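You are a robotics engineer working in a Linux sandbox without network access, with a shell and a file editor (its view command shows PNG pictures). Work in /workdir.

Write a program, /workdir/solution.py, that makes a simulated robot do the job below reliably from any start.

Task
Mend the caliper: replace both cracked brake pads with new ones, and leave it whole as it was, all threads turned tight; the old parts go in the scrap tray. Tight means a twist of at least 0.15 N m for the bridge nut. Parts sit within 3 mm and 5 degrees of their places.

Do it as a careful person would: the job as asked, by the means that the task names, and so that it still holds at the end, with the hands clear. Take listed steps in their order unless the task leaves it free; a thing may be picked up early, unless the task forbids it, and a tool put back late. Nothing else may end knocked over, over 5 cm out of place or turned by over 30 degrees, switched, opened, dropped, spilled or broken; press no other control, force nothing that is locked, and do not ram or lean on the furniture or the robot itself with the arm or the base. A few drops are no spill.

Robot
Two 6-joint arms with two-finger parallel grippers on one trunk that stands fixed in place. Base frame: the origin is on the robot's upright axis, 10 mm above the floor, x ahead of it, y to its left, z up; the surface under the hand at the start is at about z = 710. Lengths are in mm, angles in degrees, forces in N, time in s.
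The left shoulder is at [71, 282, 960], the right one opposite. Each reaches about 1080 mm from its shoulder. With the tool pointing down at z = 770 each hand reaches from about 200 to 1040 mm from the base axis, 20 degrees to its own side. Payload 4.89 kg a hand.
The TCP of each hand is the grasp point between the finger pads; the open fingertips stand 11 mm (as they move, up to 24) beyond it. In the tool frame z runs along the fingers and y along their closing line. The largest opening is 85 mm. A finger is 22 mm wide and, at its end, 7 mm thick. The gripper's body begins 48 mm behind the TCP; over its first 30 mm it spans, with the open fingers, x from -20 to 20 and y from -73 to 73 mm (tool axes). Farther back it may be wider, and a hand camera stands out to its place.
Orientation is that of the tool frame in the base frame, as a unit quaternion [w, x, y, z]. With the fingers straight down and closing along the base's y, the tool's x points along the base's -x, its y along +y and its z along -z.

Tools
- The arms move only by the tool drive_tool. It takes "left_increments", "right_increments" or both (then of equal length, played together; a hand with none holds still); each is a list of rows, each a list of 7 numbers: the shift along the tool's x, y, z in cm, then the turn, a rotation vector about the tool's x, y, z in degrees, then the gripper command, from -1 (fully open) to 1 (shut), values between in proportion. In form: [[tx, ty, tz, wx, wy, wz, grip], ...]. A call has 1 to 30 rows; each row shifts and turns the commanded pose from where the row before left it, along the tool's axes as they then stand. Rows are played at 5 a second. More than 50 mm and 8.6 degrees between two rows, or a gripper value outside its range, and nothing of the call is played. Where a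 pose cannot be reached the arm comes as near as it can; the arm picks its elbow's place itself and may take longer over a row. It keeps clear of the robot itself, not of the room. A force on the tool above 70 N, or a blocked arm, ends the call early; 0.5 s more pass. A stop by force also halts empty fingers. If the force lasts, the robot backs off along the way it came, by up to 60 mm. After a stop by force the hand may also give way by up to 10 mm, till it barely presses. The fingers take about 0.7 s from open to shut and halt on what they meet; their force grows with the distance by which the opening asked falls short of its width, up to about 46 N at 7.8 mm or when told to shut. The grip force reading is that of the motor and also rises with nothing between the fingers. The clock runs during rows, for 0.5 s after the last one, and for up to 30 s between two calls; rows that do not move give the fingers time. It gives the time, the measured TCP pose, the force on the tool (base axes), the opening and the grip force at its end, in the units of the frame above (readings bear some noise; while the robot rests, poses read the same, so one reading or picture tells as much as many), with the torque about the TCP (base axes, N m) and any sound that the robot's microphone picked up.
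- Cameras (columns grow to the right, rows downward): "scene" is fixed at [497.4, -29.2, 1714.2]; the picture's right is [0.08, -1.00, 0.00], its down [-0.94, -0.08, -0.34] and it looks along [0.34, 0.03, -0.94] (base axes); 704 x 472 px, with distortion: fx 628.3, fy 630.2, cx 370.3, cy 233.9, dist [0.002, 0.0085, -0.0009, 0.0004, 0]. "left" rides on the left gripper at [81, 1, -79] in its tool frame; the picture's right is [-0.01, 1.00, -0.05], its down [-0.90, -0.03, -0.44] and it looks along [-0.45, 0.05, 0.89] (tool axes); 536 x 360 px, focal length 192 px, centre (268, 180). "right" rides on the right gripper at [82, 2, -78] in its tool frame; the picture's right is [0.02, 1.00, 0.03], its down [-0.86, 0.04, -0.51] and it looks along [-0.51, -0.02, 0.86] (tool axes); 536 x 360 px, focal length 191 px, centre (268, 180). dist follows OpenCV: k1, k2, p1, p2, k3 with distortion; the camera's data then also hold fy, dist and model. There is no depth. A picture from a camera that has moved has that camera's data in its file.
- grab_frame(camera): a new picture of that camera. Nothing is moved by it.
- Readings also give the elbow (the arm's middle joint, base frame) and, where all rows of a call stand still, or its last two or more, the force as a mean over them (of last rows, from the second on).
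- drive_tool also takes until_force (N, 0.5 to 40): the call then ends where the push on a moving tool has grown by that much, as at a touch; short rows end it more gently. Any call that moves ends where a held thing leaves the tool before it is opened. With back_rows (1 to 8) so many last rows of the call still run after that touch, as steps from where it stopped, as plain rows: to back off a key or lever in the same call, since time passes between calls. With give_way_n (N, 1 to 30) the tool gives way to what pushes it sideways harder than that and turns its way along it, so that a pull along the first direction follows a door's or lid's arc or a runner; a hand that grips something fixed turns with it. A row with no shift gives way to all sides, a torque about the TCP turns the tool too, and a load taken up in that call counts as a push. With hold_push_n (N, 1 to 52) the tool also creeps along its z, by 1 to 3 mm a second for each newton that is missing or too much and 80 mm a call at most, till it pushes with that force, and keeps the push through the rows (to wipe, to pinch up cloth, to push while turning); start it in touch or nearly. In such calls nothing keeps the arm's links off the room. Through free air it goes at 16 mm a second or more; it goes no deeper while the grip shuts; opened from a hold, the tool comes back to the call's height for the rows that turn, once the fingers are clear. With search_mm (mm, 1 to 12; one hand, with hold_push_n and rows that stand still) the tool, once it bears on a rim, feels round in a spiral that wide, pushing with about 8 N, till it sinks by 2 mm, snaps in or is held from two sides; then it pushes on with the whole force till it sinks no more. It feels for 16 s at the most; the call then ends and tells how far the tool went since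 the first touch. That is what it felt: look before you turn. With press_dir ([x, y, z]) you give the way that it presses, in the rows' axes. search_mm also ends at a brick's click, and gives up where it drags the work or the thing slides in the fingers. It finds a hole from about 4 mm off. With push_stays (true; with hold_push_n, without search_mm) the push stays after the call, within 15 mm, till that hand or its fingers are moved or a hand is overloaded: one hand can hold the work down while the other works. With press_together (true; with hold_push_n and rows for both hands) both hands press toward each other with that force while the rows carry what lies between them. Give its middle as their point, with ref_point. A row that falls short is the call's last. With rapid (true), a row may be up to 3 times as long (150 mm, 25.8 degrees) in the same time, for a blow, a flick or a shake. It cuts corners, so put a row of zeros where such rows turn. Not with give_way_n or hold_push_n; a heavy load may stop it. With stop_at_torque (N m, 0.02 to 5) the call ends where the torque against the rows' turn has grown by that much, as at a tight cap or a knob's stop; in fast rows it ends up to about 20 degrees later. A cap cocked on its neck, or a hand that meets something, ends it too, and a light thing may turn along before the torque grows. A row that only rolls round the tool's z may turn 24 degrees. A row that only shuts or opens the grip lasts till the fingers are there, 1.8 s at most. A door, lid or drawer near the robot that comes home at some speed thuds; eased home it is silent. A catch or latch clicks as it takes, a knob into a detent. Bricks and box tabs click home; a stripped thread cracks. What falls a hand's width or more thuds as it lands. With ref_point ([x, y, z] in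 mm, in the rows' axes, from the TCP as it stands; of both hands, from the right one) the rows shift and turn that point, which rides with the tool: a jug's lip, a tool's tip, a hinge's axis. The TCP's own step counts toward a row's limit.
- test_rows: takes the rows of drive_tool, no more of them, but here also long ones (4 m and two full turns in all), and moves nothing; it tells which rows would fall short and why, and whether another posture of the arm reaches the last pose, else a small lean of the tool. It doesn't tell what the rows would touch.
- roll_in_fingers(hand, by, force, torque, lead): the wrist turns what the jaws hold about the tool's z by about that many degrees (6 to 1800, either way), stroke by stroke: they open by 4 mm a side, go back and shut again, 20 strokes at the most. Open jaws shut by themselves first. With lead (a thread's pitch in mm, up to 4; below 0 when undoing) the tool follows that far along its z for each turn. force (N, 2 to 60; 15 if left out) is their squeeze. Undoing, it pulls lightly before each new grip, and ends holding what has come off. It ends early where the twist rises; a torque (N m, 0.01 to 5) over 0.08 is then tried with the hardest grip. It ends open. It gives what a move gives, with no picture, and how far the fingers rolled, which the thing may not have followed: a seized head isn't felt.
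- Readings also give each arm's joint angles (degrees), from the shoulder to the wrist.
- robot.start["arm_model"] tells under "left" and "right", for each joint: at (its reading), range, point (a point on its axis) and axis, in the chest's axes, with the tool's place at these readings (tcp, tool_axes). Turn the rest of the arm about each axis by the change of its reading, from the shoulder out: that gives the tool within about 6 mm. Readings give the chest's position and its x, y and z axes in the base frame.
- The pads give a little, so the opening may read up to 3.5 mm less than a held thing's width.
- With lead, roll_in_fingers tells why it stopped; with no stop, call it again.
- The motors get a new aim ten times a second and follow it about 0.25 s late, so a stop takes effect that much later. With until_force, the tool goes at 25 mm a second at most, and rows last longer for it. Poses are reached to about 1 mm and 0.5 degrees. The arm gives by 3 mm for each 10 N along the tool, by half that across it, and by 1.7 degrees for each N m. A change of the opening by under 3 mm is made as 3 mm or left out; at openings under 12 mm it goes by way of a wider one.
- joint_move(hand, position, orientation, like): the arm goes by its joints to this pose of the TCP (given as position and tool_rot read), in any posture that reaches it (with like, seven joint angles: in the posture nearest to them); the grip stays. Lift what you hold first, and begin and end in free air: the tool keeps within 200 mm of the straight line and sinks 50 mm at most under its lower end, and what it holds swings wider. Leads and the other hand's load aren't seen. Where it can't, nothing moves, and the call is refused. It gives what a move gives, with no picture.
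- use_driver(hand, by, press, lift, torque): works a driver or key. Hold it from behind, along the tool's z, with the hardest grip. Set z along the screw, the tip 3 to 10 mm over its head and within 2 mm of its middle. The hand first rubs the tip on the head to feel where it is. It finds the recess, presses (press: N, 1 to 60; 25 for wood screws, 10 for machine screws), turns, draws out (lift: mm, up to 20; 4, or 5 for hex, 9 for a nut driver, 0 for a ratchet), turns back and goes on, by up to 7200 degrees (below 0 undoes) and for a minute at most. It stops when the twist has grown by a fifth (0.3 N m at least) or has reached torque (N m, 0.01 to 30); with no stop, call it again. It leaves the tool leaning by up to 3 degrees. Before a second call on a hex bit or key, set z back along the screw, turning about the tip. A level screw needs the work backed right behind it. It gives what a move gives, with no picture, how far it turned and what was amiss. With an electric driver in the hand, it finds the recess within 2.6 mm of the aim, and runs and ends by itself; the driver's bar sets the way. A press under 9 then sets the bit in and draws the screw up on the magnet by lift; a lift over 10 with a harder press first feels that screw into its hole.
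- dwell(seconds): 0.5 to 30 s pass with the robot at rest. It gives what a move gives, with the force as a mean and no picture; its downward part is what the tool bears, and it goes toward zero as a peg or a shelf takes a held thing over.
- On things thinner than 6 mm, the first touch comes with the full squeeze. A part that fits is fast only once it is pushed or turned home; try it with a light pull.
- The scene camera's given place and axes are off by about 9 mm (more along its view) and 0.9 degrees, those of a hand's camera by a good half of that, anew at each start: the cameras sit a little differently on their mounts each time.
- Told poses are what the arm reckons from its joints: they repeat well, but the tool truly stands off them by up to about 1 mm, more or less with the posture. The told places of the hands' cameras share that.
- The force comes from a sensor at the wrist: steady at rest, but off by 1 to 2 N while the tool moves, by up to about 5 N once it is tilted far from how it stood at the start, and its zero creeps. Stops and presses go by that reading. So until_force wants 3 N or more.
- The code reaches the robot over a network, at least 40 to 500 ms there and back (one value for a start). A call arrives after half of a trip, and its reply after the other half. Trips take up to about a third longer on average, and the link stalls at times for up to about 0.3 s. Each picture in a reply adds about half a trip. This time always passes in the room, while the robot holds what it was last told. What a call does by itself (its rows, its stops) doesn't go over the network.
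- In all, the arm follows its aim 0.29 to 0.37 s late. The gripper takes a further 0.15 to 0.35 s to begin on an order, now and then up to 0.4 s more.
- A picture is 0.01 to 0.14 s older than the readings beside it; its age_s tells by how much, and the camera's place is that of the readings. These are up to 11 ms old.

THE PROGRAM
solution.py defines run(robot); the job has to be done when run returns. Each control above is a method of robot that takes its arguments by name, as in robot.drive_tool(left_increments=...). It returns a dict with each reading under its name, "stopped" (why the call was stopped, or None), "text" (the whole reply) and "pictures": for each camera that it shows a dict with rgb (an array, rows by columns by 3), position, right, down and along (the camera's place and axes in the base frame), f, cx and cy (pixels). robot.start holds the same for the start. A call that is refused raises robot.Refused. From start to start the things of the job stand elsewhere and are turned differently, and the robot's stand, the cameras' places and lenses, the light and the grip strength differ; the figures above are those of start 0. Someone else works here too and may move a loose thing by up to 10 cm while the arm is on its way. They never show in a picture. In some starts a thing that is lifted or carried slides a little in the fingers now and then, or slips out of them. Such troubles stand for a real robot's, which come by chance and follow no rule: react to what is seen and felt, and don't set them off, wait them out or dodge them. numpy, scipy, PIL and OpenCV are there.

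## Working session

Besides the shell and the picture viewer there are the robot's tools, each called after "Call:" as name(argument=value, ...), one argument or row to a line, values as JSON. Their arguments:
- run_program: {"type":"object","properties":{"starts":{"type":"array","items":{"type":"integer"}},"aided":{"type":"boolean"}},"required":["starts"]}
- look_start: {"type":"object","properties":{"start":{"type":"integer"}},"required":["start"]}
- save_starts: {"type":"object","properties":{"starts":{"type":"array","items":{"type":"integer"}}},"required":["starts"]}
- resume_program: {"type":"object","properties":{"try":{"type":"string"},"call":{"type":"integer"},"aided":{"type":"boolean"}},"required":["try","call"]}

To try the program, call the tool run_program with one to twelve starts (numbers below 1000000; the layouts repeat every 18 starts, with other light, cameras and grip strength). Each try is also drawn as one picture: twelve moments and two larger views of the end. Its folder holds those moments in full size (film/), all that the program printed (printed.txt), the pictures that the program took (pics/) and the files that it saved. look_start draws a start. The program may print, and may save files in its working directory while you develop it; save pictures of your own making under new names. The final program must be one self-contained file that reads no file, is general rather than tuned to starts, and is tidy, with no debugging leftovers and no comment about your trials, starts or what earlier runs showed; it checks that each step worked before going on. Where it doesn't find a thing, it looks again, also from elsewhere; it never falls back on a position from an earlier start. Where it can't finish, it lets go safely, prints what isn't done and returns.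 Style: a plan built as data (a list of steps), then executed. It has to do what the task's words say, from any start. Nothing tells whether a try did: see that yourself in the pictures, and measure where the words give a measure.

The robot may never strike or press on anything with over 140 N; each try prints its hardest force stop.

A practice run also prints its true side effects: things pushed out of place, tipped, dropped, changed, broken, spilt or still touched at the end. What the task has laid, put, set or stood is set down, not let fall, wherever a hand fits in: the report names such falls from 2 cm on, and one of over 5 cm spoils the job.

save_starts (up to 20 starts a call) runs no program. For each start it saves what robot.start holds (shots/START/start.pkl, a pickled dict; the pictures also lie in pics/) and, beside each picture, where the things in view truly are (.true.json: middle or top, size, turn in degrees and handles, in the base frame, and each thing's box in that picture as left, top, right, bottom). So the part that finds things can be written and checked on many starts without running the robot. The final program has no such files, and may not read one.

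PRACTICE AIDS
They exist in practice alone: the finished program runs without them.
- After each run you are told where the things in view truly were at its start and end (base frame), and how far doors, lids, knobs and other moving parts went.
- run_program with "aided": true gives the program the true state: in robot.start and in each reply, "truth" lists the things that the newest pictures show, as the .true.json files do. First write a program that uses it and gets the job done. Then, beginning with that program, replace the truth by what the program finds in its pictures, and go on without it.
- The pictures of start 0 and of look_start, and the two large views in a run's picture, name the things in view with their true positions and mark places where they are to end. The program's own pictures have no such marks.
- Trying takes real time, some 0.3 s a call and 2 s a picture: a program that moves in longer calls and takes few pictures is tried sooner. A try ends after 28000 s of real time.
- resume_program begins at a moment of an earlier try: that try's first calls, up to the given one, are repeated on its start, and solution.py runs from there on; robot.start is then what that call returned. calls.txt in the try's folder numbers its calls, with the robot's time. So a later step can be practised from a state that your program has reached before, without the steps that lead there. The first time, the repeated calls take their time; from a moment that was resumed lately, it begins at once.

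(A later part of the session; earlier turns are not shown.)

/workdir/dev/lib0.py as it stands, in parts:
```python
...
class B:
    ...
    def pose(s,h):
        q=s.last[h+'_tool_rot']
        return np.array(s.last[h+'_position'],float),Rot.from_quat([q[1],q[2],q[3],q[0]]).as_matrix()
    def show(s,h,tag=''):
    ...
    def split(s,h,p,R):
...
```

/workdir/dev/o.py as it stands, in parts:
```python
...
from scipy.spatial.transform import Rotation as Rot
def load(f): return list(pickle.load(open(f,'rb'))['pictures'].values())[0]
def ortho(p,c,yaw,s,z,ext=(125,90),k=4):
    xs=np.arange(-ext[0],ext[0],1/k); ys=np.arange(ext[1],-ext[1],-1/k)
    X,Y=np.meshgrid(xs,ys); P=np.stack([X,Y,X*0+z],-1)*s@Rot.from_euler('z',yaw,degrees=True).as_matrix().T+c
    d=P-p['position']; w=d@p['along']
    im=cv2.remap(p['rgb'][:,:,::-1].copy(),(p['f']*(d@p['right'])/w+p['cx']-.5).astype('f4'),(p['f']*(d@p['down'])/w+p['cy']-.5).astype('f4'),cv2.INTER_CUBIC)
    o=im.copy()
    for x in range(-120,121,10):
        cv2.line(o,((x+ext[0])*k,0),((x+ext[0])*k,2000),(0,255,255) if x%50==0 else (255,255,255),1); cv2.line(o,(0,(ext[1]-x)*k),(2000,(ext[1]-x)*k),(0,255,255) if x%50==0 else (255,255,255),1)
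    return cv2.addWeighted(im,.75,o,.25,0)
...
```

View /workdir/dev/a.png

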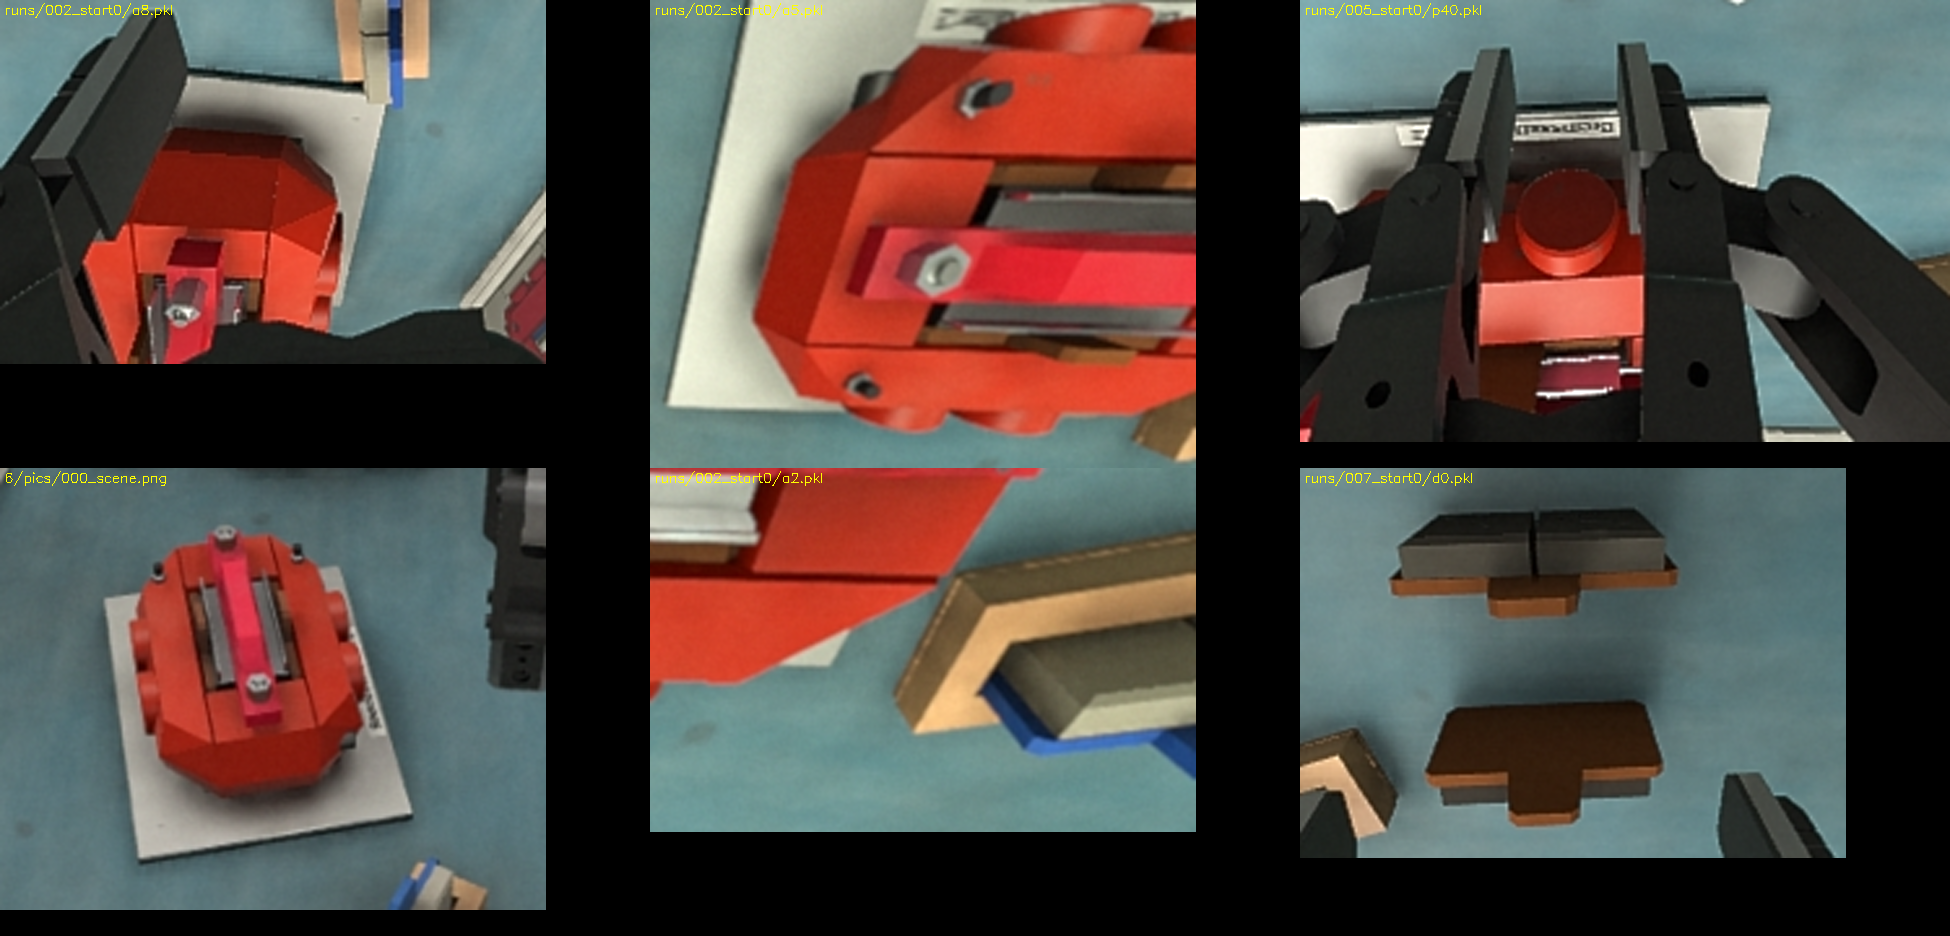

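```bash
cd /workdir && mkdir -p src && cat > src/10_geom.py <<'E'
import itertools

import cv2
import numpy as np
from scipy import ndimage
from scipy.spatial import ConvexHull
from scipy.spatial.transform import Rotation

# --------------------------------------------------------------------------------------
# Geometry. Poses are 4x4 matrices, lengths are in mm and angles in degrees.
# --------------------------------------------------------------------------------------

UP = np.array([0.0, 0.0, 1.0])
SIGNS = (-1, 1)


def frame(shift=(0, 0, 0), turn=(0, 0, 0)):
    pose = np.eye(4)
    pose[:3, :3] = cv2.Rodrigues(np.radians(np.asarray(turn, float)))[0]
    pose[:3, 3] = shift
    return pose


def upright(x, y, z, yaw):
    return frame((x, y, z), (0, 0, yaw))


def raised(pose, height):
    return frame(height * UP) @ pose


def inverse(pose):
    return np.linalg.inv(pose)


def apply(pose, points):
    return np.asarray(points, float) @ pose[:3, :3].T + pose[:3, 3]


def twist(pose):
    """Shift and rotation vector of a pose: the reverse of frame()."""
    return np.r_[pose[:3, 3], Rotation.from_matrix(pose[:3, :3]).as_rotvec(degrees=True)]


def between(a, b):
    """Twist that leads from pose a to pose b, in the axes of a."""
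    return twist(inverse(a) @ b)


def nudged(pose, step):
    return pose @ frame(step[:3], step[3:6])


def length(vector):
    return np.linalg.norm(vector, axis=-1)


def yaw_of(pose):
    return np.degrees(np.arctan2(pose[1, 0], pose[0, 0]))


def tilt_of(pose):
    return np.degrees(np.arccos(np.clip(pose[2, 2], -1, 1)))


def wrapped(angle, period=360):
    return (angle + period / 2) % period - period / 2


def box(xs, ys, zs):
    return list(itertools.product(xs, ys, zs))


def slab(half_profile, *ys):
    """Corners of an x-z profile, mirrored in x, at each of the given y."""
    return [(s * x, y, z) for x, z in half_profile for s in SIGNS for y in ys]


def ring(x, y, z, radius, sides=12):
    angles = np.arange(sides) * 2 * np.pi / sides
    return [(x + radius * np.cos(a), y + radius * np.sin(a), z) for a in angles]


def post(x, y, radius, low, high, sides=12):
    return ring(x, y, low, radius, sides) + ring(x, y, high, radius, sides)


def loop(corners):
    return list(zip(corners, corners[1:] + corners[:1]))


def rectangle(x, y, z):
    return [(x, y, z), (-x, y, z), (-x, -y, z), (x, -y, z)]


class Shape:
    """A union of convex solids, each given as (material, corners).

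    Pictures are matched against the outline of the `solids`, where two materials meet, and
    against the `lines`. The `screens` only hide what lies behind them.
    """

    def __init__(self, solids=(), lines=(), screens=()):
        self.materials, self.corners, planes, edges = [], [], [], list(lines)
        for number, (material, corners) in enumerate([*solids, *screens]):
            hull = ConvexHull(corners)
            self.materials.append(material)
            self.corners.append(hull.points[hull.vertices])
            planes.append(np.unique(hull.equations.round(6), axis=0))
            if number < len(solids):
                for face, side in np.ndindex(hull.neighbors.shape):
                    other = hull.neighbors[face, side]
                    if face < other and hull.equations[face, :3] @ hull.equations[other, :3] < 0.9999:
                        edges.append(hull.points[np.delete(hull.simplices[face], side)])
        self.planes = np.vstack(planes)
        self.first_plane = np.cumsum([0] + [len(p) for p in planes[:-1]])
        self.edges = np.array(edges, float).reshape(-1, 2, 3)
        self.line_count = len(lines)
        self.points = np.vstack(self.corners)
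        self.middle = (self.points.min(0) + self.points.max(0)) / 2

    def cast(self, origin, rays):
        """Where each ray enters each solid, in ray lengths; inf where it misses."""
        slope = rays @ self.planes[:, :3].T + 1e-12
        cross = -(self.planes[:, :3] @ origin + self.planes[:, 3]) / slope
        enter = np.maximum.reduceat(np.where(slope < 0, cross, 0), self.first_plane, axis=1)
        leave = np.minimum.reduceat(np.where(slope > 0, cross, np.inf), self.first_plane, axis=1)
        return np.where(enter < leave, enter, np.inf)

    def distance(self, points):
        """A lower bound of each point's distance from the shape; negative inside."""
        heights = points @ self.planes[:, :3].T + self.planes[:, 3]
        return np.maximum.reduceat(heights, self.first_plane, axis=1).min(1)


class Body:
    """A shape at a pose, scaled by `size` (one factor, or one for each axis)."""

    def __init__(self, shape, pose, size=1.0):
        self.shape, self.pose, self.size = shape, pose, np.ones(3) * size

    def at(self, pose):
        return Body(self.shape, pose, self.size)

    def world(self, points):
        return apply(self.pose, np.asarray(points, float) * self.size)

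    def local(self, points):
        return apply(inverse(self.pose), points) / self.size

    @property
    def middle(self):
        return self.world(self.shape.middle)


E
cat > src/30_vision.py <<'E'
# --------------------------------------------------------------------------------------
# Matching shapes against pictures
# --------------------------------------------------------------------------------------


def camera_pose(picture):
    pose = frame(picture["position"])
    axes = np.column_stack([picture["right"], picture["down"], picture["along"]])
    pose[:3, :3] = Rotation.from_matrix(axes).as_matrix()
    return pose


class View:
    """A picture with its camera's pose and the gripper that stands in its way."""

    def __init__(self, picture, pose, gripper=None):
        self.focal = np.array([picture["f"], picture.get("fy", picture["f"])], float)
        self.centre = np.array([picture["cx"], picture["cy"]], float) - 0.5
        rgb = np.ascontiguousarray(picture["rgb"], np.uint8)
        if picture.get("dist") is not None:
            lens = np.diag([*self.focal, 1.0])
            lens[:2, 2] = self.centre
            rgb = cv2.undistort(rgb, lens, np.asarray(picture["dist"], float))
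        self.rgb = cv2.GaussianBlur(rgb.astype(np.float32), (0, 0), 0.6)
        self.pose = pose
        self.screens = [gripper] if gripper else []

    def project(self, points, pose=None):
        seen = apply(inverse(self.pose if pose is None else pose), points)
        return seen[..., :2] / np.maximum(seen[..., 2:], 1e-3) * self.focal + self.centre

    def rays(self, pixels):
        flat = (pixels - self.centre) / self.focal
        return np.concatenate([flat, np.ones_like(flat[..., :1])], -1) @ self.pose[:3, :3].T

    def contains(self, pixels, margin=3):
        return ((pixels > margin) & (pixels < np.array(self.rgb.shape[1::-1]) - 1 - margin)).all(-1)

    def colours(self, pixels):
        """Colours at a two-dimensional array of pixel positions."""
        where = np.clip(pixels, -1e4, 1e4).astype(np.float32)
        return cv2.remap(self.rgb, where, None, cv2.INTER_CUBIC, borderMode=cv2.BORDER_REPLICATE)

    def hits(self, pixels, bodies):
        """Depth and material of what the model shows at each pixel."""
        eye, rays = self.pose[:3, 3], self.rays(pixels)
        depths, names = [np.full((len(pixels), 1), 1e6)], ["background"]
        for body in [*bodies, *self.screens]:
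            depths.append(body.shape.cast(body.local(eye), rays @ body.pose[:3, :3] / body.size))
            names += body.shape.materials
        depths = np.hstack(depths)
        return depths.min(1), np.array(names)[depths.argmin(1)]

    def outline(self, body, others=(), spacing=2.0):
        """Points on the body's visible edges (in its own axes) and their normals in the picture."""
        edges = body.shape.edges
        ends = self.project(body.world(edges))
        along = ends[:, 1] - ends[:, 0]
        counts = np.clip(np.round(length(along) / spacing + 0.2), 0, 60).astype(int)
        edge = np.repeat(np.arange(len(edges)), counts)
        share = (np.arange(len(edge)) - (np.cumsum(counts) - counts)[edge] + 0.5) / counts[edge]
        points = edges[edge, 0] + share[:, None] * (edges[edge, 1] - edges[edge, 0])
        normals = along[edge, ::-1] * (1, -1) / length(along[edge])[:, None]
        pixels = self.project(body.world(points))
        depth = apply(inverse(self.pose), body.world(points))[:, 2]
        (near, first), (far, second) = [self.hits(pixels + s * 0.03 * normals, [body, *others])
                                        for s in SIGNS]
        keep = self.contains(pixels) & (np.maximum(near, far) > depth - 0.4)
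        keep &= (first != second) | (edge < body.shape.line_count)
        return points[keep], normals[keep]

    def contrast(self, pixels, normals, reach):
        """Colour change across each edge point, at half-pixel offsets along its normal."""
        offsets = np.arange(-np.ceil(2 * reach) - 2, np.ceil(2 * reach) + 3) / 2
        across = pixels[:, None] + offsets[:, None] * normals[:, None]
        along = (normals[:, ::-1] * (-1, 1))[:, None]
        profile = np.mean([self.colours(across + k * along) for k in (-1, 0, 1)], 0)
        return offsets[1:-1], length(profile[:, 2:] - profile[:, :-2])

    def edges_near(self, pixels, normals, reach):
        """Offset and strength of the picture's edge next to each point."""
        offsets, change = self.contrast(pixels, normals, reach)
        before, at, after = change[:, :-2], change[:, 1:-1], change[:, 2:]
        peaks = np.where((at >= before) & (at > after), at, 0)
        best = np.arange(len(at)), (peaks * np.exp(-(offsets[1:-1] / reach) ** 2)).argmax(1)
        bend = np.maximum(2 * at[best] - before[best] - after[best], 1e-6)
        fraction = np.clip((after[best] - before[best]) / bend / 4, -0.25, 0.25)
        return offsets[1:-1][best[1]] + fraction, peaks[best]


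class Fit:
    """Moves a body until its edges lie on those of the views.

    `freedom` gives the expected error of the body's shift and turn (in its own axes) and of
    its size (as a whole, then along x and y). With `mount`, the views' common camera error is
    found too. `score` is the share of the outline that the pictures bear out.
    """

    READING_NOISE = (0.15,) * 3 + (0.03,) * 3
    EDGE_NOISE = 1.0
    FAINT_EDGE = 7.0

    def __init__(self, body, views, freedom, others=(), reaches=(5, 4, 3, 2, 1.5, 1.5), mount=(0,) * 6):
        self.start, self.views = body, views
        noise = self.READING_NOISE if len(views) > 1 else (0,) * 6
        self.spread = np.r_[freedom, np.zeros(9 - len(freedom)), mount, np.tile(noise, len(views))]
        self.state = np.zeros(len(self.spread))
        for reach in reaches:
            self.step(others, reach)
        self.body = self.body_at(self.state)
        self.mount = frame(self.state[9:12], self.state[12:15])

    def body_at(self, state):
        size = self.start.size * (1 + state[6] + np.r_[state[7:9], 0])
        return Body(self.start.shape, nudged(self.start.pose, state), size)

    def pixels(self, state, number, points):
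        view = self.views[number]
        eye = nudged(view.pose, state[9:15] + state[15 + 6 * number:21 + 6 * number])
        return view.project(self.body_at(state).world(points), eye)

    def step(self, others, reach):
        free = np.flatnonzero(self.spread)
        system = np.diag(1 / np.maximum(self.spread, 1e-9) ** 2)
        pull = -system @ self.state
        matches = []
        for number, view in enumerate(self.views):
            points, normals = view.outline(self.body_at(self.state), others)
            if not len(points):
                continue
            pixels = self.pixels(self.state, number, points)
            offset, strength = view.edges_near(pixels, normals, reach)
            weight = np.clip(strength / self.FAINT_EDGE - 0.5, 0, 2) / 2
            weight /= (1 + (offset / (0.5 * reach)) ** 2) ** 2 * self.EDGE_NOISE ** 2
            used = [k for k in free if k < 15 or (k - 15) // 6 == number]
            moves = [self.pixels(self.state + 1e-4 * np.eye(len(pull))[k], number, points) for k in used]
            slopes = ((np.array(moves) - pixels) * normals).sum(-1) / 1e-4
            system[np.ix_(used, used)] += slopes * weight @ slopes.T
            pull[used] += slopes * weight @ offset
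            matches += list((abs(offset) < 0.9) & (strength > self.FAINT_EDGE))
        self.state[free] += np.linalg.solve(system[np.ix_(free, free)], pull[free])
        self.score = np.sum(matches) / (len(matches) + 1)


E
cat > dev/base.py <<'E'
import pickle,glob,sys,json,time
exec(open('/workdir/src/10_geom.py').read()); exec(open('/workdir/src/30_vision.py').read())
np.set_printoptions(suppress=True,precision=2,linewidth=200)
def toolpose(r,h):
    q=r[h+'_tool_rot']; T=frame(r[h+'_position']); T[:3,:3]=Rotation.from_quat([*q[1:],q[0]]).as_matrix(); return T
def draw(view,bodies,others=(),k=3,crop=True,size=None):
    im=cv2.resize(np.clip(view.rgb[:,:,::-1],0,255).astype(np.uint8),None,fx=k,fy=k,interpolation=cv2.INTER_CUBIC); A=[]
    for b in bodies:
        P,N=view.outline(b,[o for o in [*bodies,*others] if o is not b])
        if not len(P): continue
        px=view.project(b.world(P)); off,st=view.edges_near(px,N,1.5); A.append(px)
        for p,o,s in zip(px,off,st): cv2.circle(im,tuple(np.round(((p+.5)*k-.5)*16).astype(int)),14,(0,255,0) if abs(o)<.9 and s>7 else (255,0,255),-1,cv2.LINE_AA,4)
    if crop and A:
        A=np.vstack(A); a=np.maximum(A.min(0)-10,0).astype(int)*k; b=(A.max(0)+10).astype(int)*k; im=im[a[1]:b[1],a[0]:b[0]]
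    if size: f=size/max(im.shape[:2]); im=cv2.resize(im,None,fx=f,fy=f,interpolation=cv2.INTER_AREA)
    return im
def sheet(ims,cols,out='dev/a.png'):
    H=max(i.shape[0] for i in ims);W=max(i.shape[1] for i in ims)
    ims=[cv2.copyMakeBorder(i,0,H-i.shape[0],0,W-i.shape[1],0) for i in ims]
    while len(ims)%cols: ims.append(np.zeros_like(ims[0]))
    cv2.imwrite(out,np.vstack([np.hstack(ims[i:i+cols]) for i in range(0,len(ims),cols)]))
def tip_reach(w): return np.sqrt(57**2-(w/2-6)**2)-32.8
def gripper_shape(w):
    t=tip_reach(w); s_=[]
    for s in SIGNS:
        s_.append(('gripper',box((-12,12),(s*(w/2-.5),s*(w/2+8.5)),(t+1,))+box((-12,12),(s*(w/2-.5),s*(w/2+15)),(t-40,))))
        s_.append(('gripper',box((-15,15),(s*(w/2),s*(w/2+27)),(t-36,))+box((-21,21),(s*5,s*(48+w/3)),(-75,))))
    s_.append(('gripper',box((-38,38),(-40,40),(-90,-62))+box((-22,22),(-30,30),(-47,))))
    return Shape(screens=s_)
def mounts(start):
    st=pickle.load(open(start,'rb')); return {h:inverse(toolpose(st,h))@camera_pose(st['pictures'][h]) for h in ('left','right')}
def loadview(f,M,w=85,corr=np.eye(4)):
    r=pickle.load(open(f,'rb')); (h,p),=r['pictures'].items(); C=camera_pose(p); T=C@inverse(M[h])
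    v=View(p,C@corr,Body(gripper_shape(w),T)); v.tool=T; v.raw=r; return v
def truth(r,name): return [t for t in r['truth'] if t['name']==name and 'centre' in t]
def fitdims(make,D,keys,obs,iters=3,reach=2):
    """obs: list of (view,body,others,group); pose of each group (x,y,z,yaw) is free only if obs gives free=True"""
    for it in range(iters):
        S=make(D); Ss=[]
        for k in keys:
            S2=make({**D,k:D[k]+1e-3})
            E1,E2=S.edges.reshape(-1,3),np.unique(S2.edges.reshape(-1,3),axis=0)
            from scipy.spatial import cKDTree
            d,i=cKDTree(E2).query(E1); Ss.append(np.where(d[:,None]<.01,(E2[i]-E1)/1e-3,0).reshape(-1,2,3))
        A=np.eye(len(keys))*.3; bb=np.zeros(len(keys)); res=[]
        for v,b,o in obs:
            b.shape=S; P,N=v.outline(b,o)
            if not len(P): continue
            px=v.project(b.world(P)); off,st=v.edges_near(px,N,reach); w=np.clip(st/7-.5,0,2)/2/(1+(off/(.5*reach))**2)**2
            a,d=S.edges[:,0],S.edges[:,1]-S.edges[:,0]
            t=np.clip(((P[:,None]-a)*d).sum(-1)/(d*d).sum(-1),0,1); e=length(P[:,None]-a-t[...,None]*d).argmin(1); t=t[np.arange(len(P)),e][:,None]
            J=np.array([((v.project(b.world(P+1e-3*(g[e,0]*(1-t)+g[e,1]*t)))-px)*N).sum(-1)/1e-3 for g in Ss])
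            A+=J*w@J.T; bb+=J*w@off; res+=list(abs(off[st>7]))
        dx=np.linalg.solve(A,bb)
        for k,x in zip(keys,dx): D[k]+=x
    print({k:round(float(D[k]),2) for k in keys},'med',round(float(np.median(res)),3))
    S=make(D)
    for v,b,o in obs: b.shape=S
E
cat > dev/cal1.py <<'E'
exec(open('dev/base.py').read())
D=dict(px=115,py=85,pz=6,top=70,xt=88,xm=100,zm=40,xb=88,zb=18,yi=30,yo=56,oxt=56,oxm=72,ozm=44,otop=70,wx=48,cx=21,cr=17,cz=44,cy=66,dy=8.5,dz=64,bev=1.5)
def make(D):
    globals().update(D)
    inner=[(xt,top),(xm,zm),(xb,zb)]; outer=[(oxt,otop),(oxm,ozm),(oxt,zb)]
    sol=[];scr=[('plate',box((-px,px),(-py,py),(0,pz))),('red',box((-wx,wx),(-yi,yi),(zb,top-.3)))]
    for s in SIGNS:
        sol.append(('red',slab(inner,s*(yi+bev),s*yi)+slab(outer,s*yo)))
        sol.append(('red',[(s*x,y,z) for x,z in inner+[(wx,top),(wx,zb)] for y in (-yi-.1,yi+.1)]))
        for t in SIGNS: sol.append(('red',[(x,t*y,z) for x,z,y in post(s*cx,cz,cr,50,cy,20)]))
        scr.append(('steel',post(s*68,0,5,70,98,6))); scr.append(('steel',post(62,s*46,7,66,86,6))); scr.append(('steel',post(s*78,-45,16,0,30,6)))
    return Shape(sol,loop(rectangle(px,py,pz))+[((s*wx,-27,top),(s*wx,27,top)) for s in SIGNS],scr)
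cover=Shape(screens=[('x',box((-84,84),(-13,13),(70,85))),('x',box((-46,46),(-9,9),(70,101))),('x',box((-77,77),(-8,8),(70,96))),('x',box((-43,43),(-22,22),(70,83))),('x',box((-15,15),(-30,30),(70,94)))])
if __name__=='__main__':
  groups=[]
  for d in sorted(glob.glob('runs/014_*')):
    M=mounts(d+'/start.pkl')
    for h in ('left','right'):
        vs=[loadview(f'{d}/c_{h}{i}.pkl',M) for i in range(6)]
        t=truth(vs[0].raw,'brake caliper')[0]; s=(t['size'][0]+t['size'][1])/400
        b=Body(make(D),upright(*t['centre'][:2],t['foot_top_z'][0],t['yaw']),s)
        groups.append(dict(n=d[-2:]+h,vs=vs,b=b,t=b.at(b.pose),m=np.eye(4)))
  for it in range(7):
    obs=[]
    for g in groups:
        o=[Body(cover,g['b'].pose,g['b'].size)]
        f=Fit(g['b'],g['vs'],(9,9,9,0,0,3,.03),o,(10,8,6,4,3,2) if it==0 else (2,1.5),(4,4,4,1,1,1))
        g['b']=f.body; g['m']=g['m']@f.mount; g['f']=f
        for i,v in enumerate(g['vs']):
            import copy
            v2=copy.copy(v); v2.pose=nudged(v.pose,f.state[9:15]+f.state[15+6*i:21+6*i]); obs.append((v2,g['b'],o)); v.pose=v.pose@f.mount
    fitdims(make,D,'py pz xt xm zm yo oxt oxm ozm otop wx cx cr cz cy bev'.split(),obs,2,4 if it<2 else 2)
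  for g in groups: print(g['n'],between(g['t'].pose,g['b'].pose)[[0,1,2,5]],round(g['b'].size[0]/g['t'].size[0],4),twist(g['m']),round(g['f'].score,2),g['f'].state[15:].reshape(-1,6).std(0))
  sheet([draw(v,[b],o,size=600) for v,b,o in obs[84:90]],3)
E
time python3 dev/cal1.py
```

```text
{'py': 84.71, 'pz': 6.36, 'xt': 87.96, 'xm': 99.44, 'zm': 41.58, 'yo': 56.61, 'oxt': 56.38, 'oxm': 71.13, 'ozm': 45.55, 'otop': 68.29, 'wx': 47.56, 'cx': 21.2, 'cr': 16.93, 'cz': 46.86, 'cy': 66.5, 'bev': 1.27} med 0.693
{'py': 84.65, 'pz': 6.38, 'xt': 87.87, 'xm': 98.96, 'zm': 41.39, 'yo': 57.02, 'oxt': 56.7, 'oxm': 70.48, 'ozm': 46.51, 'otop': 67.08, 'wx': 47.47, 'cx': 21.77, 'cr': 17.24, 'cz': 48.33, 'cy': 67.16, 'bev': 1.3} med 0.599
{'py': 84.66, 'pz': 6.38, 'xt': 87.8, 'xm': 99.2, 'zm': 39.19, 'yo': 57.11, 'oxt': 56.81, 'oxm': 70.09, 'ozm': 46.96, 'otop': 66.54, 'wx': 47.52, 'cx': 22.04, 'cr': 17.4, 'cz': 48.26, 'cy': 67.48, 'bev': 1.48} med 0.396
{'py': 84.66, 'pz': 6.38, 'xt': 87.76, 'xm': 99.18, 'zm': 37.98, 'yo': 57.19, 'oxt': 56.93, 'oxm': 69.84, 'ozm': 47.28, 'otop': 66.12, 'wx': 47.53, 'cx': 22.56, 'cr': 17.87, 'cz': 47.47, 'cy': 67.83, 'bev': 1.54} med 0.357
{'py': 84.64, 'pz': 6.38, 'xt': 87.73, 'xm': 99.04, 'zm': 36.72, 'yo': 57.25, 'oxt': 57.01, 'oxm': 69.76, 'ozm': 47.29, 'otop': 65.83, 'wx': 47.53, 'cx': 23.23, 'cr': 18.59, 'cz': 46.13, 'cy': 68.16, 'bev': 1.57} med 0.325
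{'py': 84.62, 'pz': 6.38, 'xt': 87.7, 'xm': 98.89, 'zm': 35.07, 'yo': 57.32, 'oxt': 57.11, 'oxm': 69.78, 'ozm': 47.1, 'otop': 65.56, 'wx': 47.54, 'cx': 23.68, 'cr': 19.12, 'cz': 44.78, 'cy': 68.5, 'bev': 1.58} med 0.298
{'py': 84.61, 'pz': 6.4, 'xt': 87.68, 'xm': 98.69, 'zm': 33.5, 'yo': 57.39, 'oxt': 57.17, 'oxm': 69.78, 'ozm': 47.03, 'otop': 65.32, 'wx': 47.54, 'cx': 23.88, 'cr': 19.34, 'cz': 43.74, 'cy': 68.86, 'bev': 1.6} med 0.275
19left [ 0.6  -0.71  0.7   0.12] 1.0015 [ 0.67 -0.32  5.8   0.45  0.24 -0.07] 0.92 [0.04 0.08 0.08 0.01 0.01 0.  ]
19right [ 0.46 -0.8   0.56 -0.1 ] 1.0016 [-0.45  1.33 -9.31  0.74 -0.39  0.19] 0.87 [0.03 0.06 0.08 0.01 0.01 0.01]
20left [0.14 0.33 1.31 0.29] 0.9928 [-4.04 -0.56  3.24 -0.1   0.56 -0.68] 0.91 [0.02 0.02 0.03 0.   0.   0.  ]
20right [ 0.15 -0.14  1.55 -0.31] 0.9955 [ 5.19  3.21 -1.79  0.27  0.44 -0.  ] 0.9 [0.03 0.09 0.07 0.01 0.01 0.  ]
21left [ 0.22  0.28 -1.05  0.12] 0.9995 [-0.01 -5.4   1.03  0.2  -0.06 -0.18] 0.93 [0.06 0.06 0.08 0.01 0.01 0.  ]
21right [-0.38 -0.62  0.36  0.17] 0.9993 [ -1.89   3.63 -11.49   0.74   0.04   0.07] 0.92 [0.06 0.06 0.04 0.01 0.01 0.  ]
22left [-0.67 -0.84  0.13  0.1 ] 0.9996 [ 2.    2.31 -0.05  0.38 -0.33 -0.31] 0.92 [0.03 0.07 0.06 0.01 0.01 0.  ]
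22right [ 0.74 -0.01 -1.99 -0.56] 0.9937 [-0.79 -0.79  1.1   0.95 -0.42  0.58] 0.88 [0.05 0.05 0.06 0.01 0.01 0.  ]
23left [-0.21 -0.19  1.01  0.53] 0.9897 [-0.52 -3.86  1.28 -0.64  0.26  0.25] 0.77 [0.03 0.05 0.05 0.01 0.01 0.01]
23right [-0.28  0.2   0.13  0.23] 1.0002 [ 7.15  3.34  2.66  0.49 -0.24  0.36] 0.91 [0.06 0.08 0.09 0.01 0.01 0.  ]
24left [ 0.18 -0.71 -1.56 -0.34] 1.0008 [ 3.69 -3.45  9.74  0.23  0.48 -0.02] 0.94 [0.03 0.04 0.03 0.   0.   0.  ]
24right [-0.65  0.   -0.59 -1.31] 1.014 [-2.45 -2.89  0.8  -1.62 -0.51  0.61] 0.5 [0.05 0.06 0.04 0.01 0.01 0.01]
25left [-0.54  0.18  6.82  0.96] 1.0347 [ -1.53   3.35 -12.41  -1.3    0.13  -0.77] 0.38 [0.07 0.06 0.04 0.01 0.01 0.  ]
25right [-0.15  0.06  0.84  0.26] 0.9982 [ 0.73  3.45  2.4   0.61  0.39 -0.19] 0.8 [0.05 0.04 0.06 0.01 0.01 0.01]
26left [ 0.71 -0.4  -1.14  0.37] 1.0014 [-0.38  0.9  -0.59  0.3  -0.    0.63] 0.93 [0.02 0.07 0.04 0.01 0.01 0.  ]
26right [ 0.67 -0.89 -0.73  0.79] 0.9974 [-0.99 -0.43 -1.37 -0.14  0.22  0.05] 0.93 [0.04 0.06 0.07 0.01 0.01 0.  ]
27left [ 0.79 -0.65  1.17  0.25] 0.9827 [ 0.29 -1.35 -1.7   0.72  0.61 -0.62] 0.69 [0.05 0.05 0.1  0.01 0.01 0.01]
27right [ 0.29  1.28 -5.04  0.17] 0.9855 [ 3.62 -6.44  4.59 -2.21 -2.12 -1.09] 0.35 [0.03 0.06 0.03 0.01 0.01 0.  ]
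31left [ 0.31 -0.23 -1.14  0.19] 1.0001 [-2.95 -3.12  1.38  0.28 -0.6   0.68] 0.92 [0.08 0.04 0.08 0.01 0.01 0.  ]
31right [ 0.34 -0.22 -1.88  0.03] 1.0045 [-3.86 -2.3  -1.07  0.89 -0.39 -0.05] 0.9 [0.07 0.07 0.09 0.01 0.01 0.  ]
33left [-0.36 -0.47  0.   -0.09] 0.9968 [-0.97 -4.09  3.28  0.06  0.53 -0.31] 0.89 [0.07 0.1  0.1  0.02 0.01 0.01]
33right [-4.21  2.86 -9.56 -2.87] 0.9869 [ 2.25 -3.17 13.89  1.64  0.24  3.06] 0.49 [0.11 0.08 0.06 0.01 0.01 0.01]
34left [ 0.16 -0.73  0.47 -0.14] 0.9983 [ 5.79  5.83  2.81  0.1  -0.37  0.33] 0.91 [0.03 0.07 0.09 0.01 0.   0.  ]
34right [ 0.46 -0.91  3.9   0.25] 0.987 [ 4.16 -0.29 -1.51  1.52  0.5  -0.81] 0.66 [0.07 0.06 0.1  0.01 0.01 0.01]
real	1m50.151s
user	3m17.488s
sys	0m20.302s
```

View /workdir/dev/a.png

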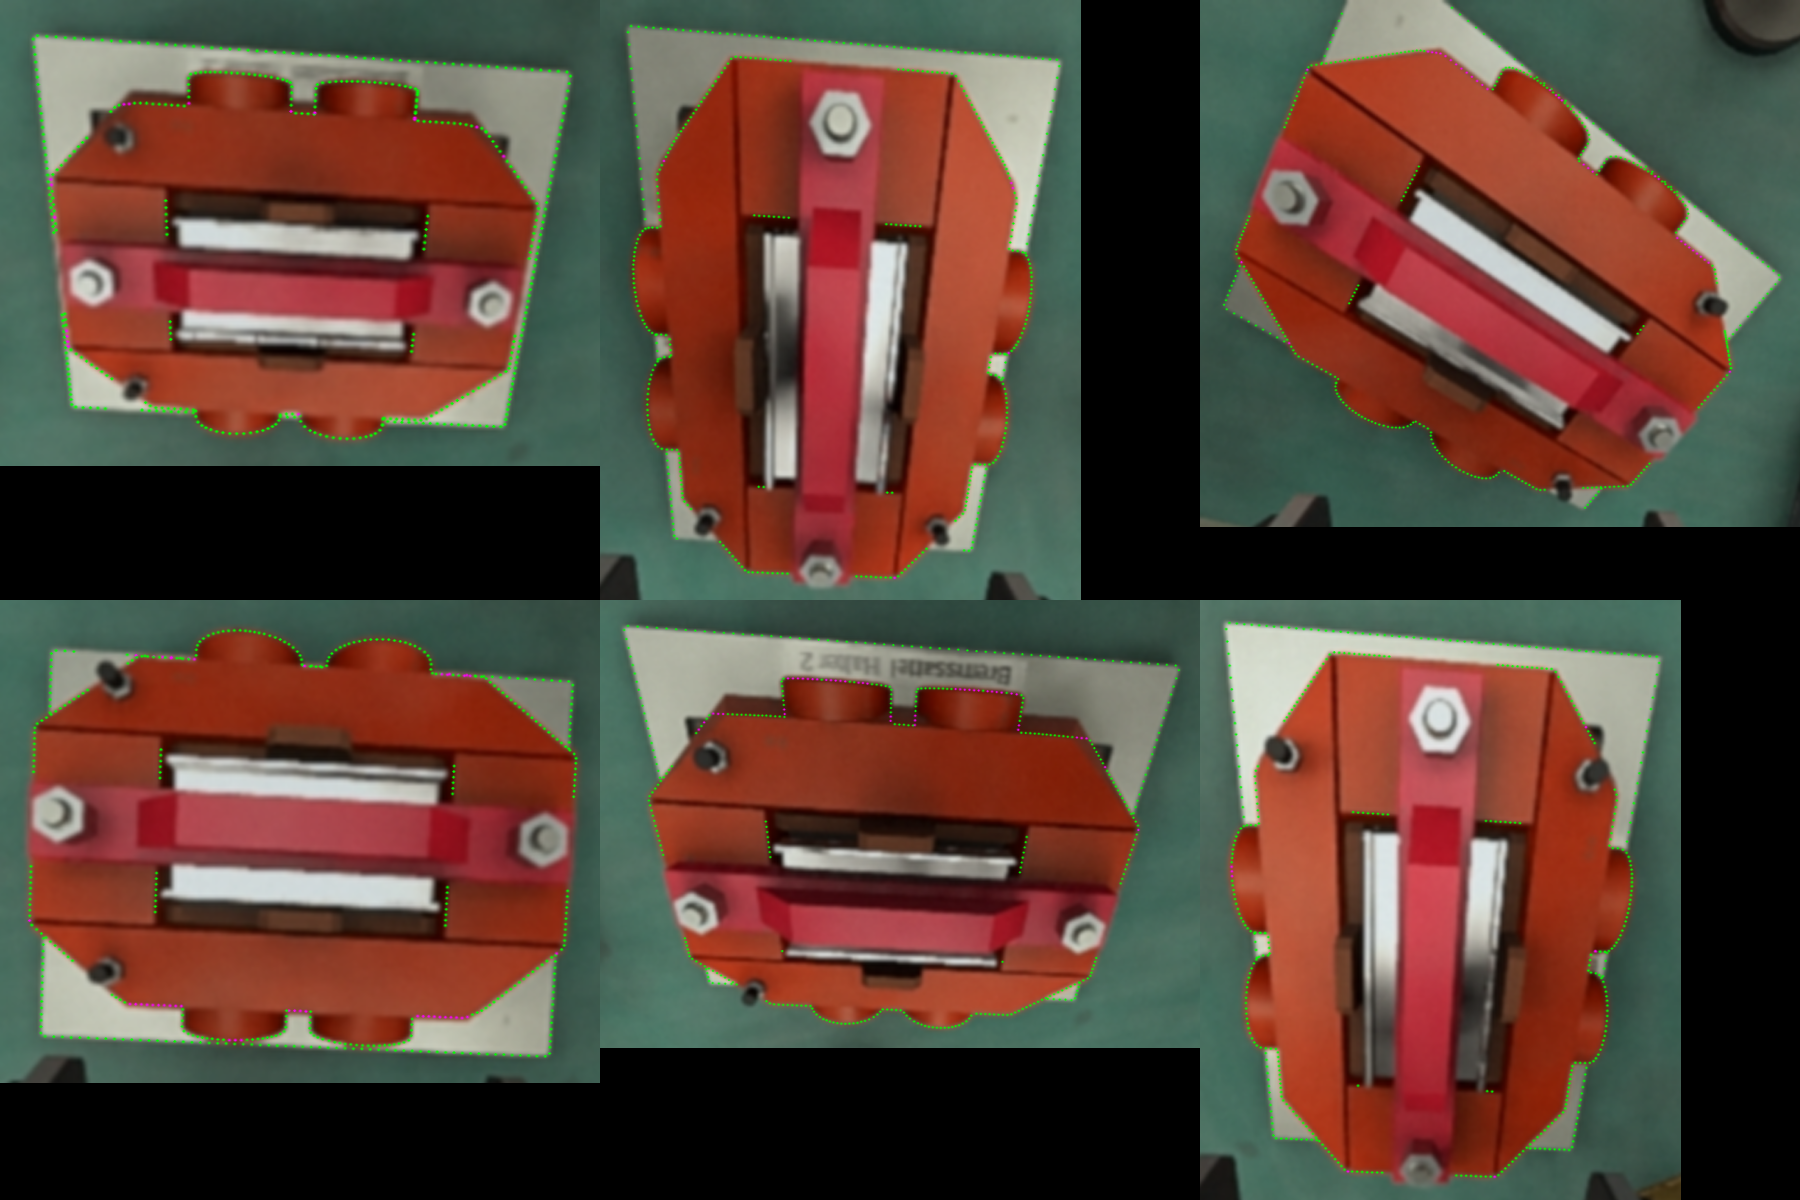

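```bash
cd /workdir && ls && ls src dev && cat src/10_geom.py
```

```text
dev
pics
runs
shots
solution.py
src
start0
dev:
a.png
b.png
base.py
cal1.py
lib0.py
m.py
m0.png
m1.png
m2.png
mont.py
o.py

src:
10_geom.py
30_vision.py
import itertools

import cv2
import numpy as np
from scipy import ndimage
from scipy.spatial import ConvexHull
from scipy.spatial.transform import Rotation

# --------------------------------------------------------------------------------------
# Geometry. Poses are 4x4 matrices, lengths are in mm and angles in degrees.
# --------------------------------------------------------------------------------------

UP = np.array([0.0, 0.0, 1.0])
SIGNS = (-1, 1)


def frame(shift=(0, 0, 0), turn=(0, 0, 0)):
    pose = np.eye(4)
    pose[:3, :3] = cv2.Rodrigues(np.radians(np.asarray(turn, float)))[0]
    pose[:3, 3] = shift
    return pose


def upright(x, y, z, yaw):
    return frame((x, y, z), (0, 0, yaw))


def raised(pose, height):
    return frame(height * UP) @ pose


def inverse(pose):
    return np.linalg.inv(pose)


def apply(pose, points):
    return np.asarray(points, float) @ pose[:3, :3].T + pose[:3, 3]


def twist(pose):
    """Shift and rotation vector of a pose: the reverse of frame()."""
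    return np.r_[pose[:3, 3], Rotation.from_matrix(pose[:3, :3]).as_rotvec(degrees=True)]


def between(a, b):
    """Twist that leads from pose a to pose b, in the axes of a."""
    return twist(inverse(a) @ b)


def nudged(pose, step):
    return pose @ frame(step[:3], step[3:6])


def length(vector):
    return np.linalg.norm(vector, axis=-1)


def yaw_of(pose):
    return np.degrees(np.arctan2(pose[1, 0], pose[0, 0]))


def tilt_of(pose):
    return np.degrees(np.arccos(np.clip(pose[2, 2], -1, 1)))


def wrapped(angle, period=360):
    return (angle + period / 2) % period - period / 2


def box(xs, ys, zs):
    return list(itertools.product(xs, ys, zs))


def slab(half_profile, *ys):
    """Corners of an x-z profile, mirrored in x, at each of the given y."""
    return [(s * x, y, z) for x, z in half_profile for s in SIGNS for y in ys]


def ring(x, y, z, radius, sides=12):
    angles = np.arange(sides) * 2 * np.pi / sides
    return [(x + radius * np.cos(a), y + radius * np.sin(a), z) for a in angles]


def post(x, y, radius, low, high, sides=12):
    return ring(x, y, low, radius, sides) + ring(x, y, high, radius, sides)


def loop(corners):
    return list(zip(corners, corners[1:] + corners[:1]))


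def rectangle(x, y, z):
    return [(x, y, z), (-x, y, z), (-x, -y, z), (x, -y, z)]


class Shape:
    """A union of convex solids, each given as (material, corners).

    Pictures are matched against the outline of the `solids`, where two materials meet, and
    against the `lines`. The `screens` only hide what lies behind them.
    """

    def __init__(self, solids=(), lines=(), screens=()):
        self.materials, self.corners, planes, edges = [], [], [], list(lines)
        for number, (material, corners) in enumerate([*solids, *screens]):
            hull = ConvexHull(corners)
            self.materials.append(material)
            self.corners.append(hull.points[hull.vertices])
            planes.append(np.unique(hull.equations.round(6), axis=0))
            if number < len(solids):
                for face, side in np.ndindex(hull.neighbors.shape):
                    other = hull.neighbors[face, side]
                    if face < other and hull.equations[face, :3] @ hull.equations[other, :3] < 0.9999:
                        edges.append(hull.points[np.delete(hull.simplices[face], side)])
        self.planes = np.vstack(planes)
        self.first_plane = np.cumsum([0] + [len(p) for p in planes[:-1]])
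        self.edges = np.array(edges, float).reshape(-1, 2, 3)
        self.line_count = len(lines)
        self.points = np.vstack(self.corners)
        self.middle = (self.points.min(0) + self.points.max(0)) / 2

    def cast(self, origin, rays):
        """Where each ray enters each solid, in ray lengths; inf where it misses."""
        slope = rays @ self.planes[:, :3].T + 1e-12
        cross = -(self.planes[:, :3] @ origin + self.planes[:, 3]) / slope
        enter = np.maximum.reduceat(np.where(slope < 0, cross, 0), self.first_plane, axis=1)
        leave = np.minimum.reduceat(np.where(slope > 0, cross, np.inf), self.first_plane, axis=1)
        return np.where(enter < leave, enter, np.inf)

    def distance(self, points):
        """A lower bound of each point's distance from the shape; negative inside."""
        heights = points @ self.planes[:, :3].T + self.planes[:, 3]
        return np.maximum.reduceat(heights, self.first_plane, axis=1).min(1)


class Body:
    """A shape at a pose, scaled by `size` (one factor, or one for each axis)."""

    def __init__(self, shape, pose, size=1.0):
        self.shape, self.pose, self.size = shape, pose, np.ones(3) * size

    def at(self, pose):
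        return Body(self.shape, pose, self.size)

    def world(self, points):
        return apply(self.pose, np.asarray(points, float) * self.size)

    def local(self, points):
        return apply(inverse(self.pose), points) / self.size

    @property
    def middle(self):
        return self.world(self.shape.middle)
```

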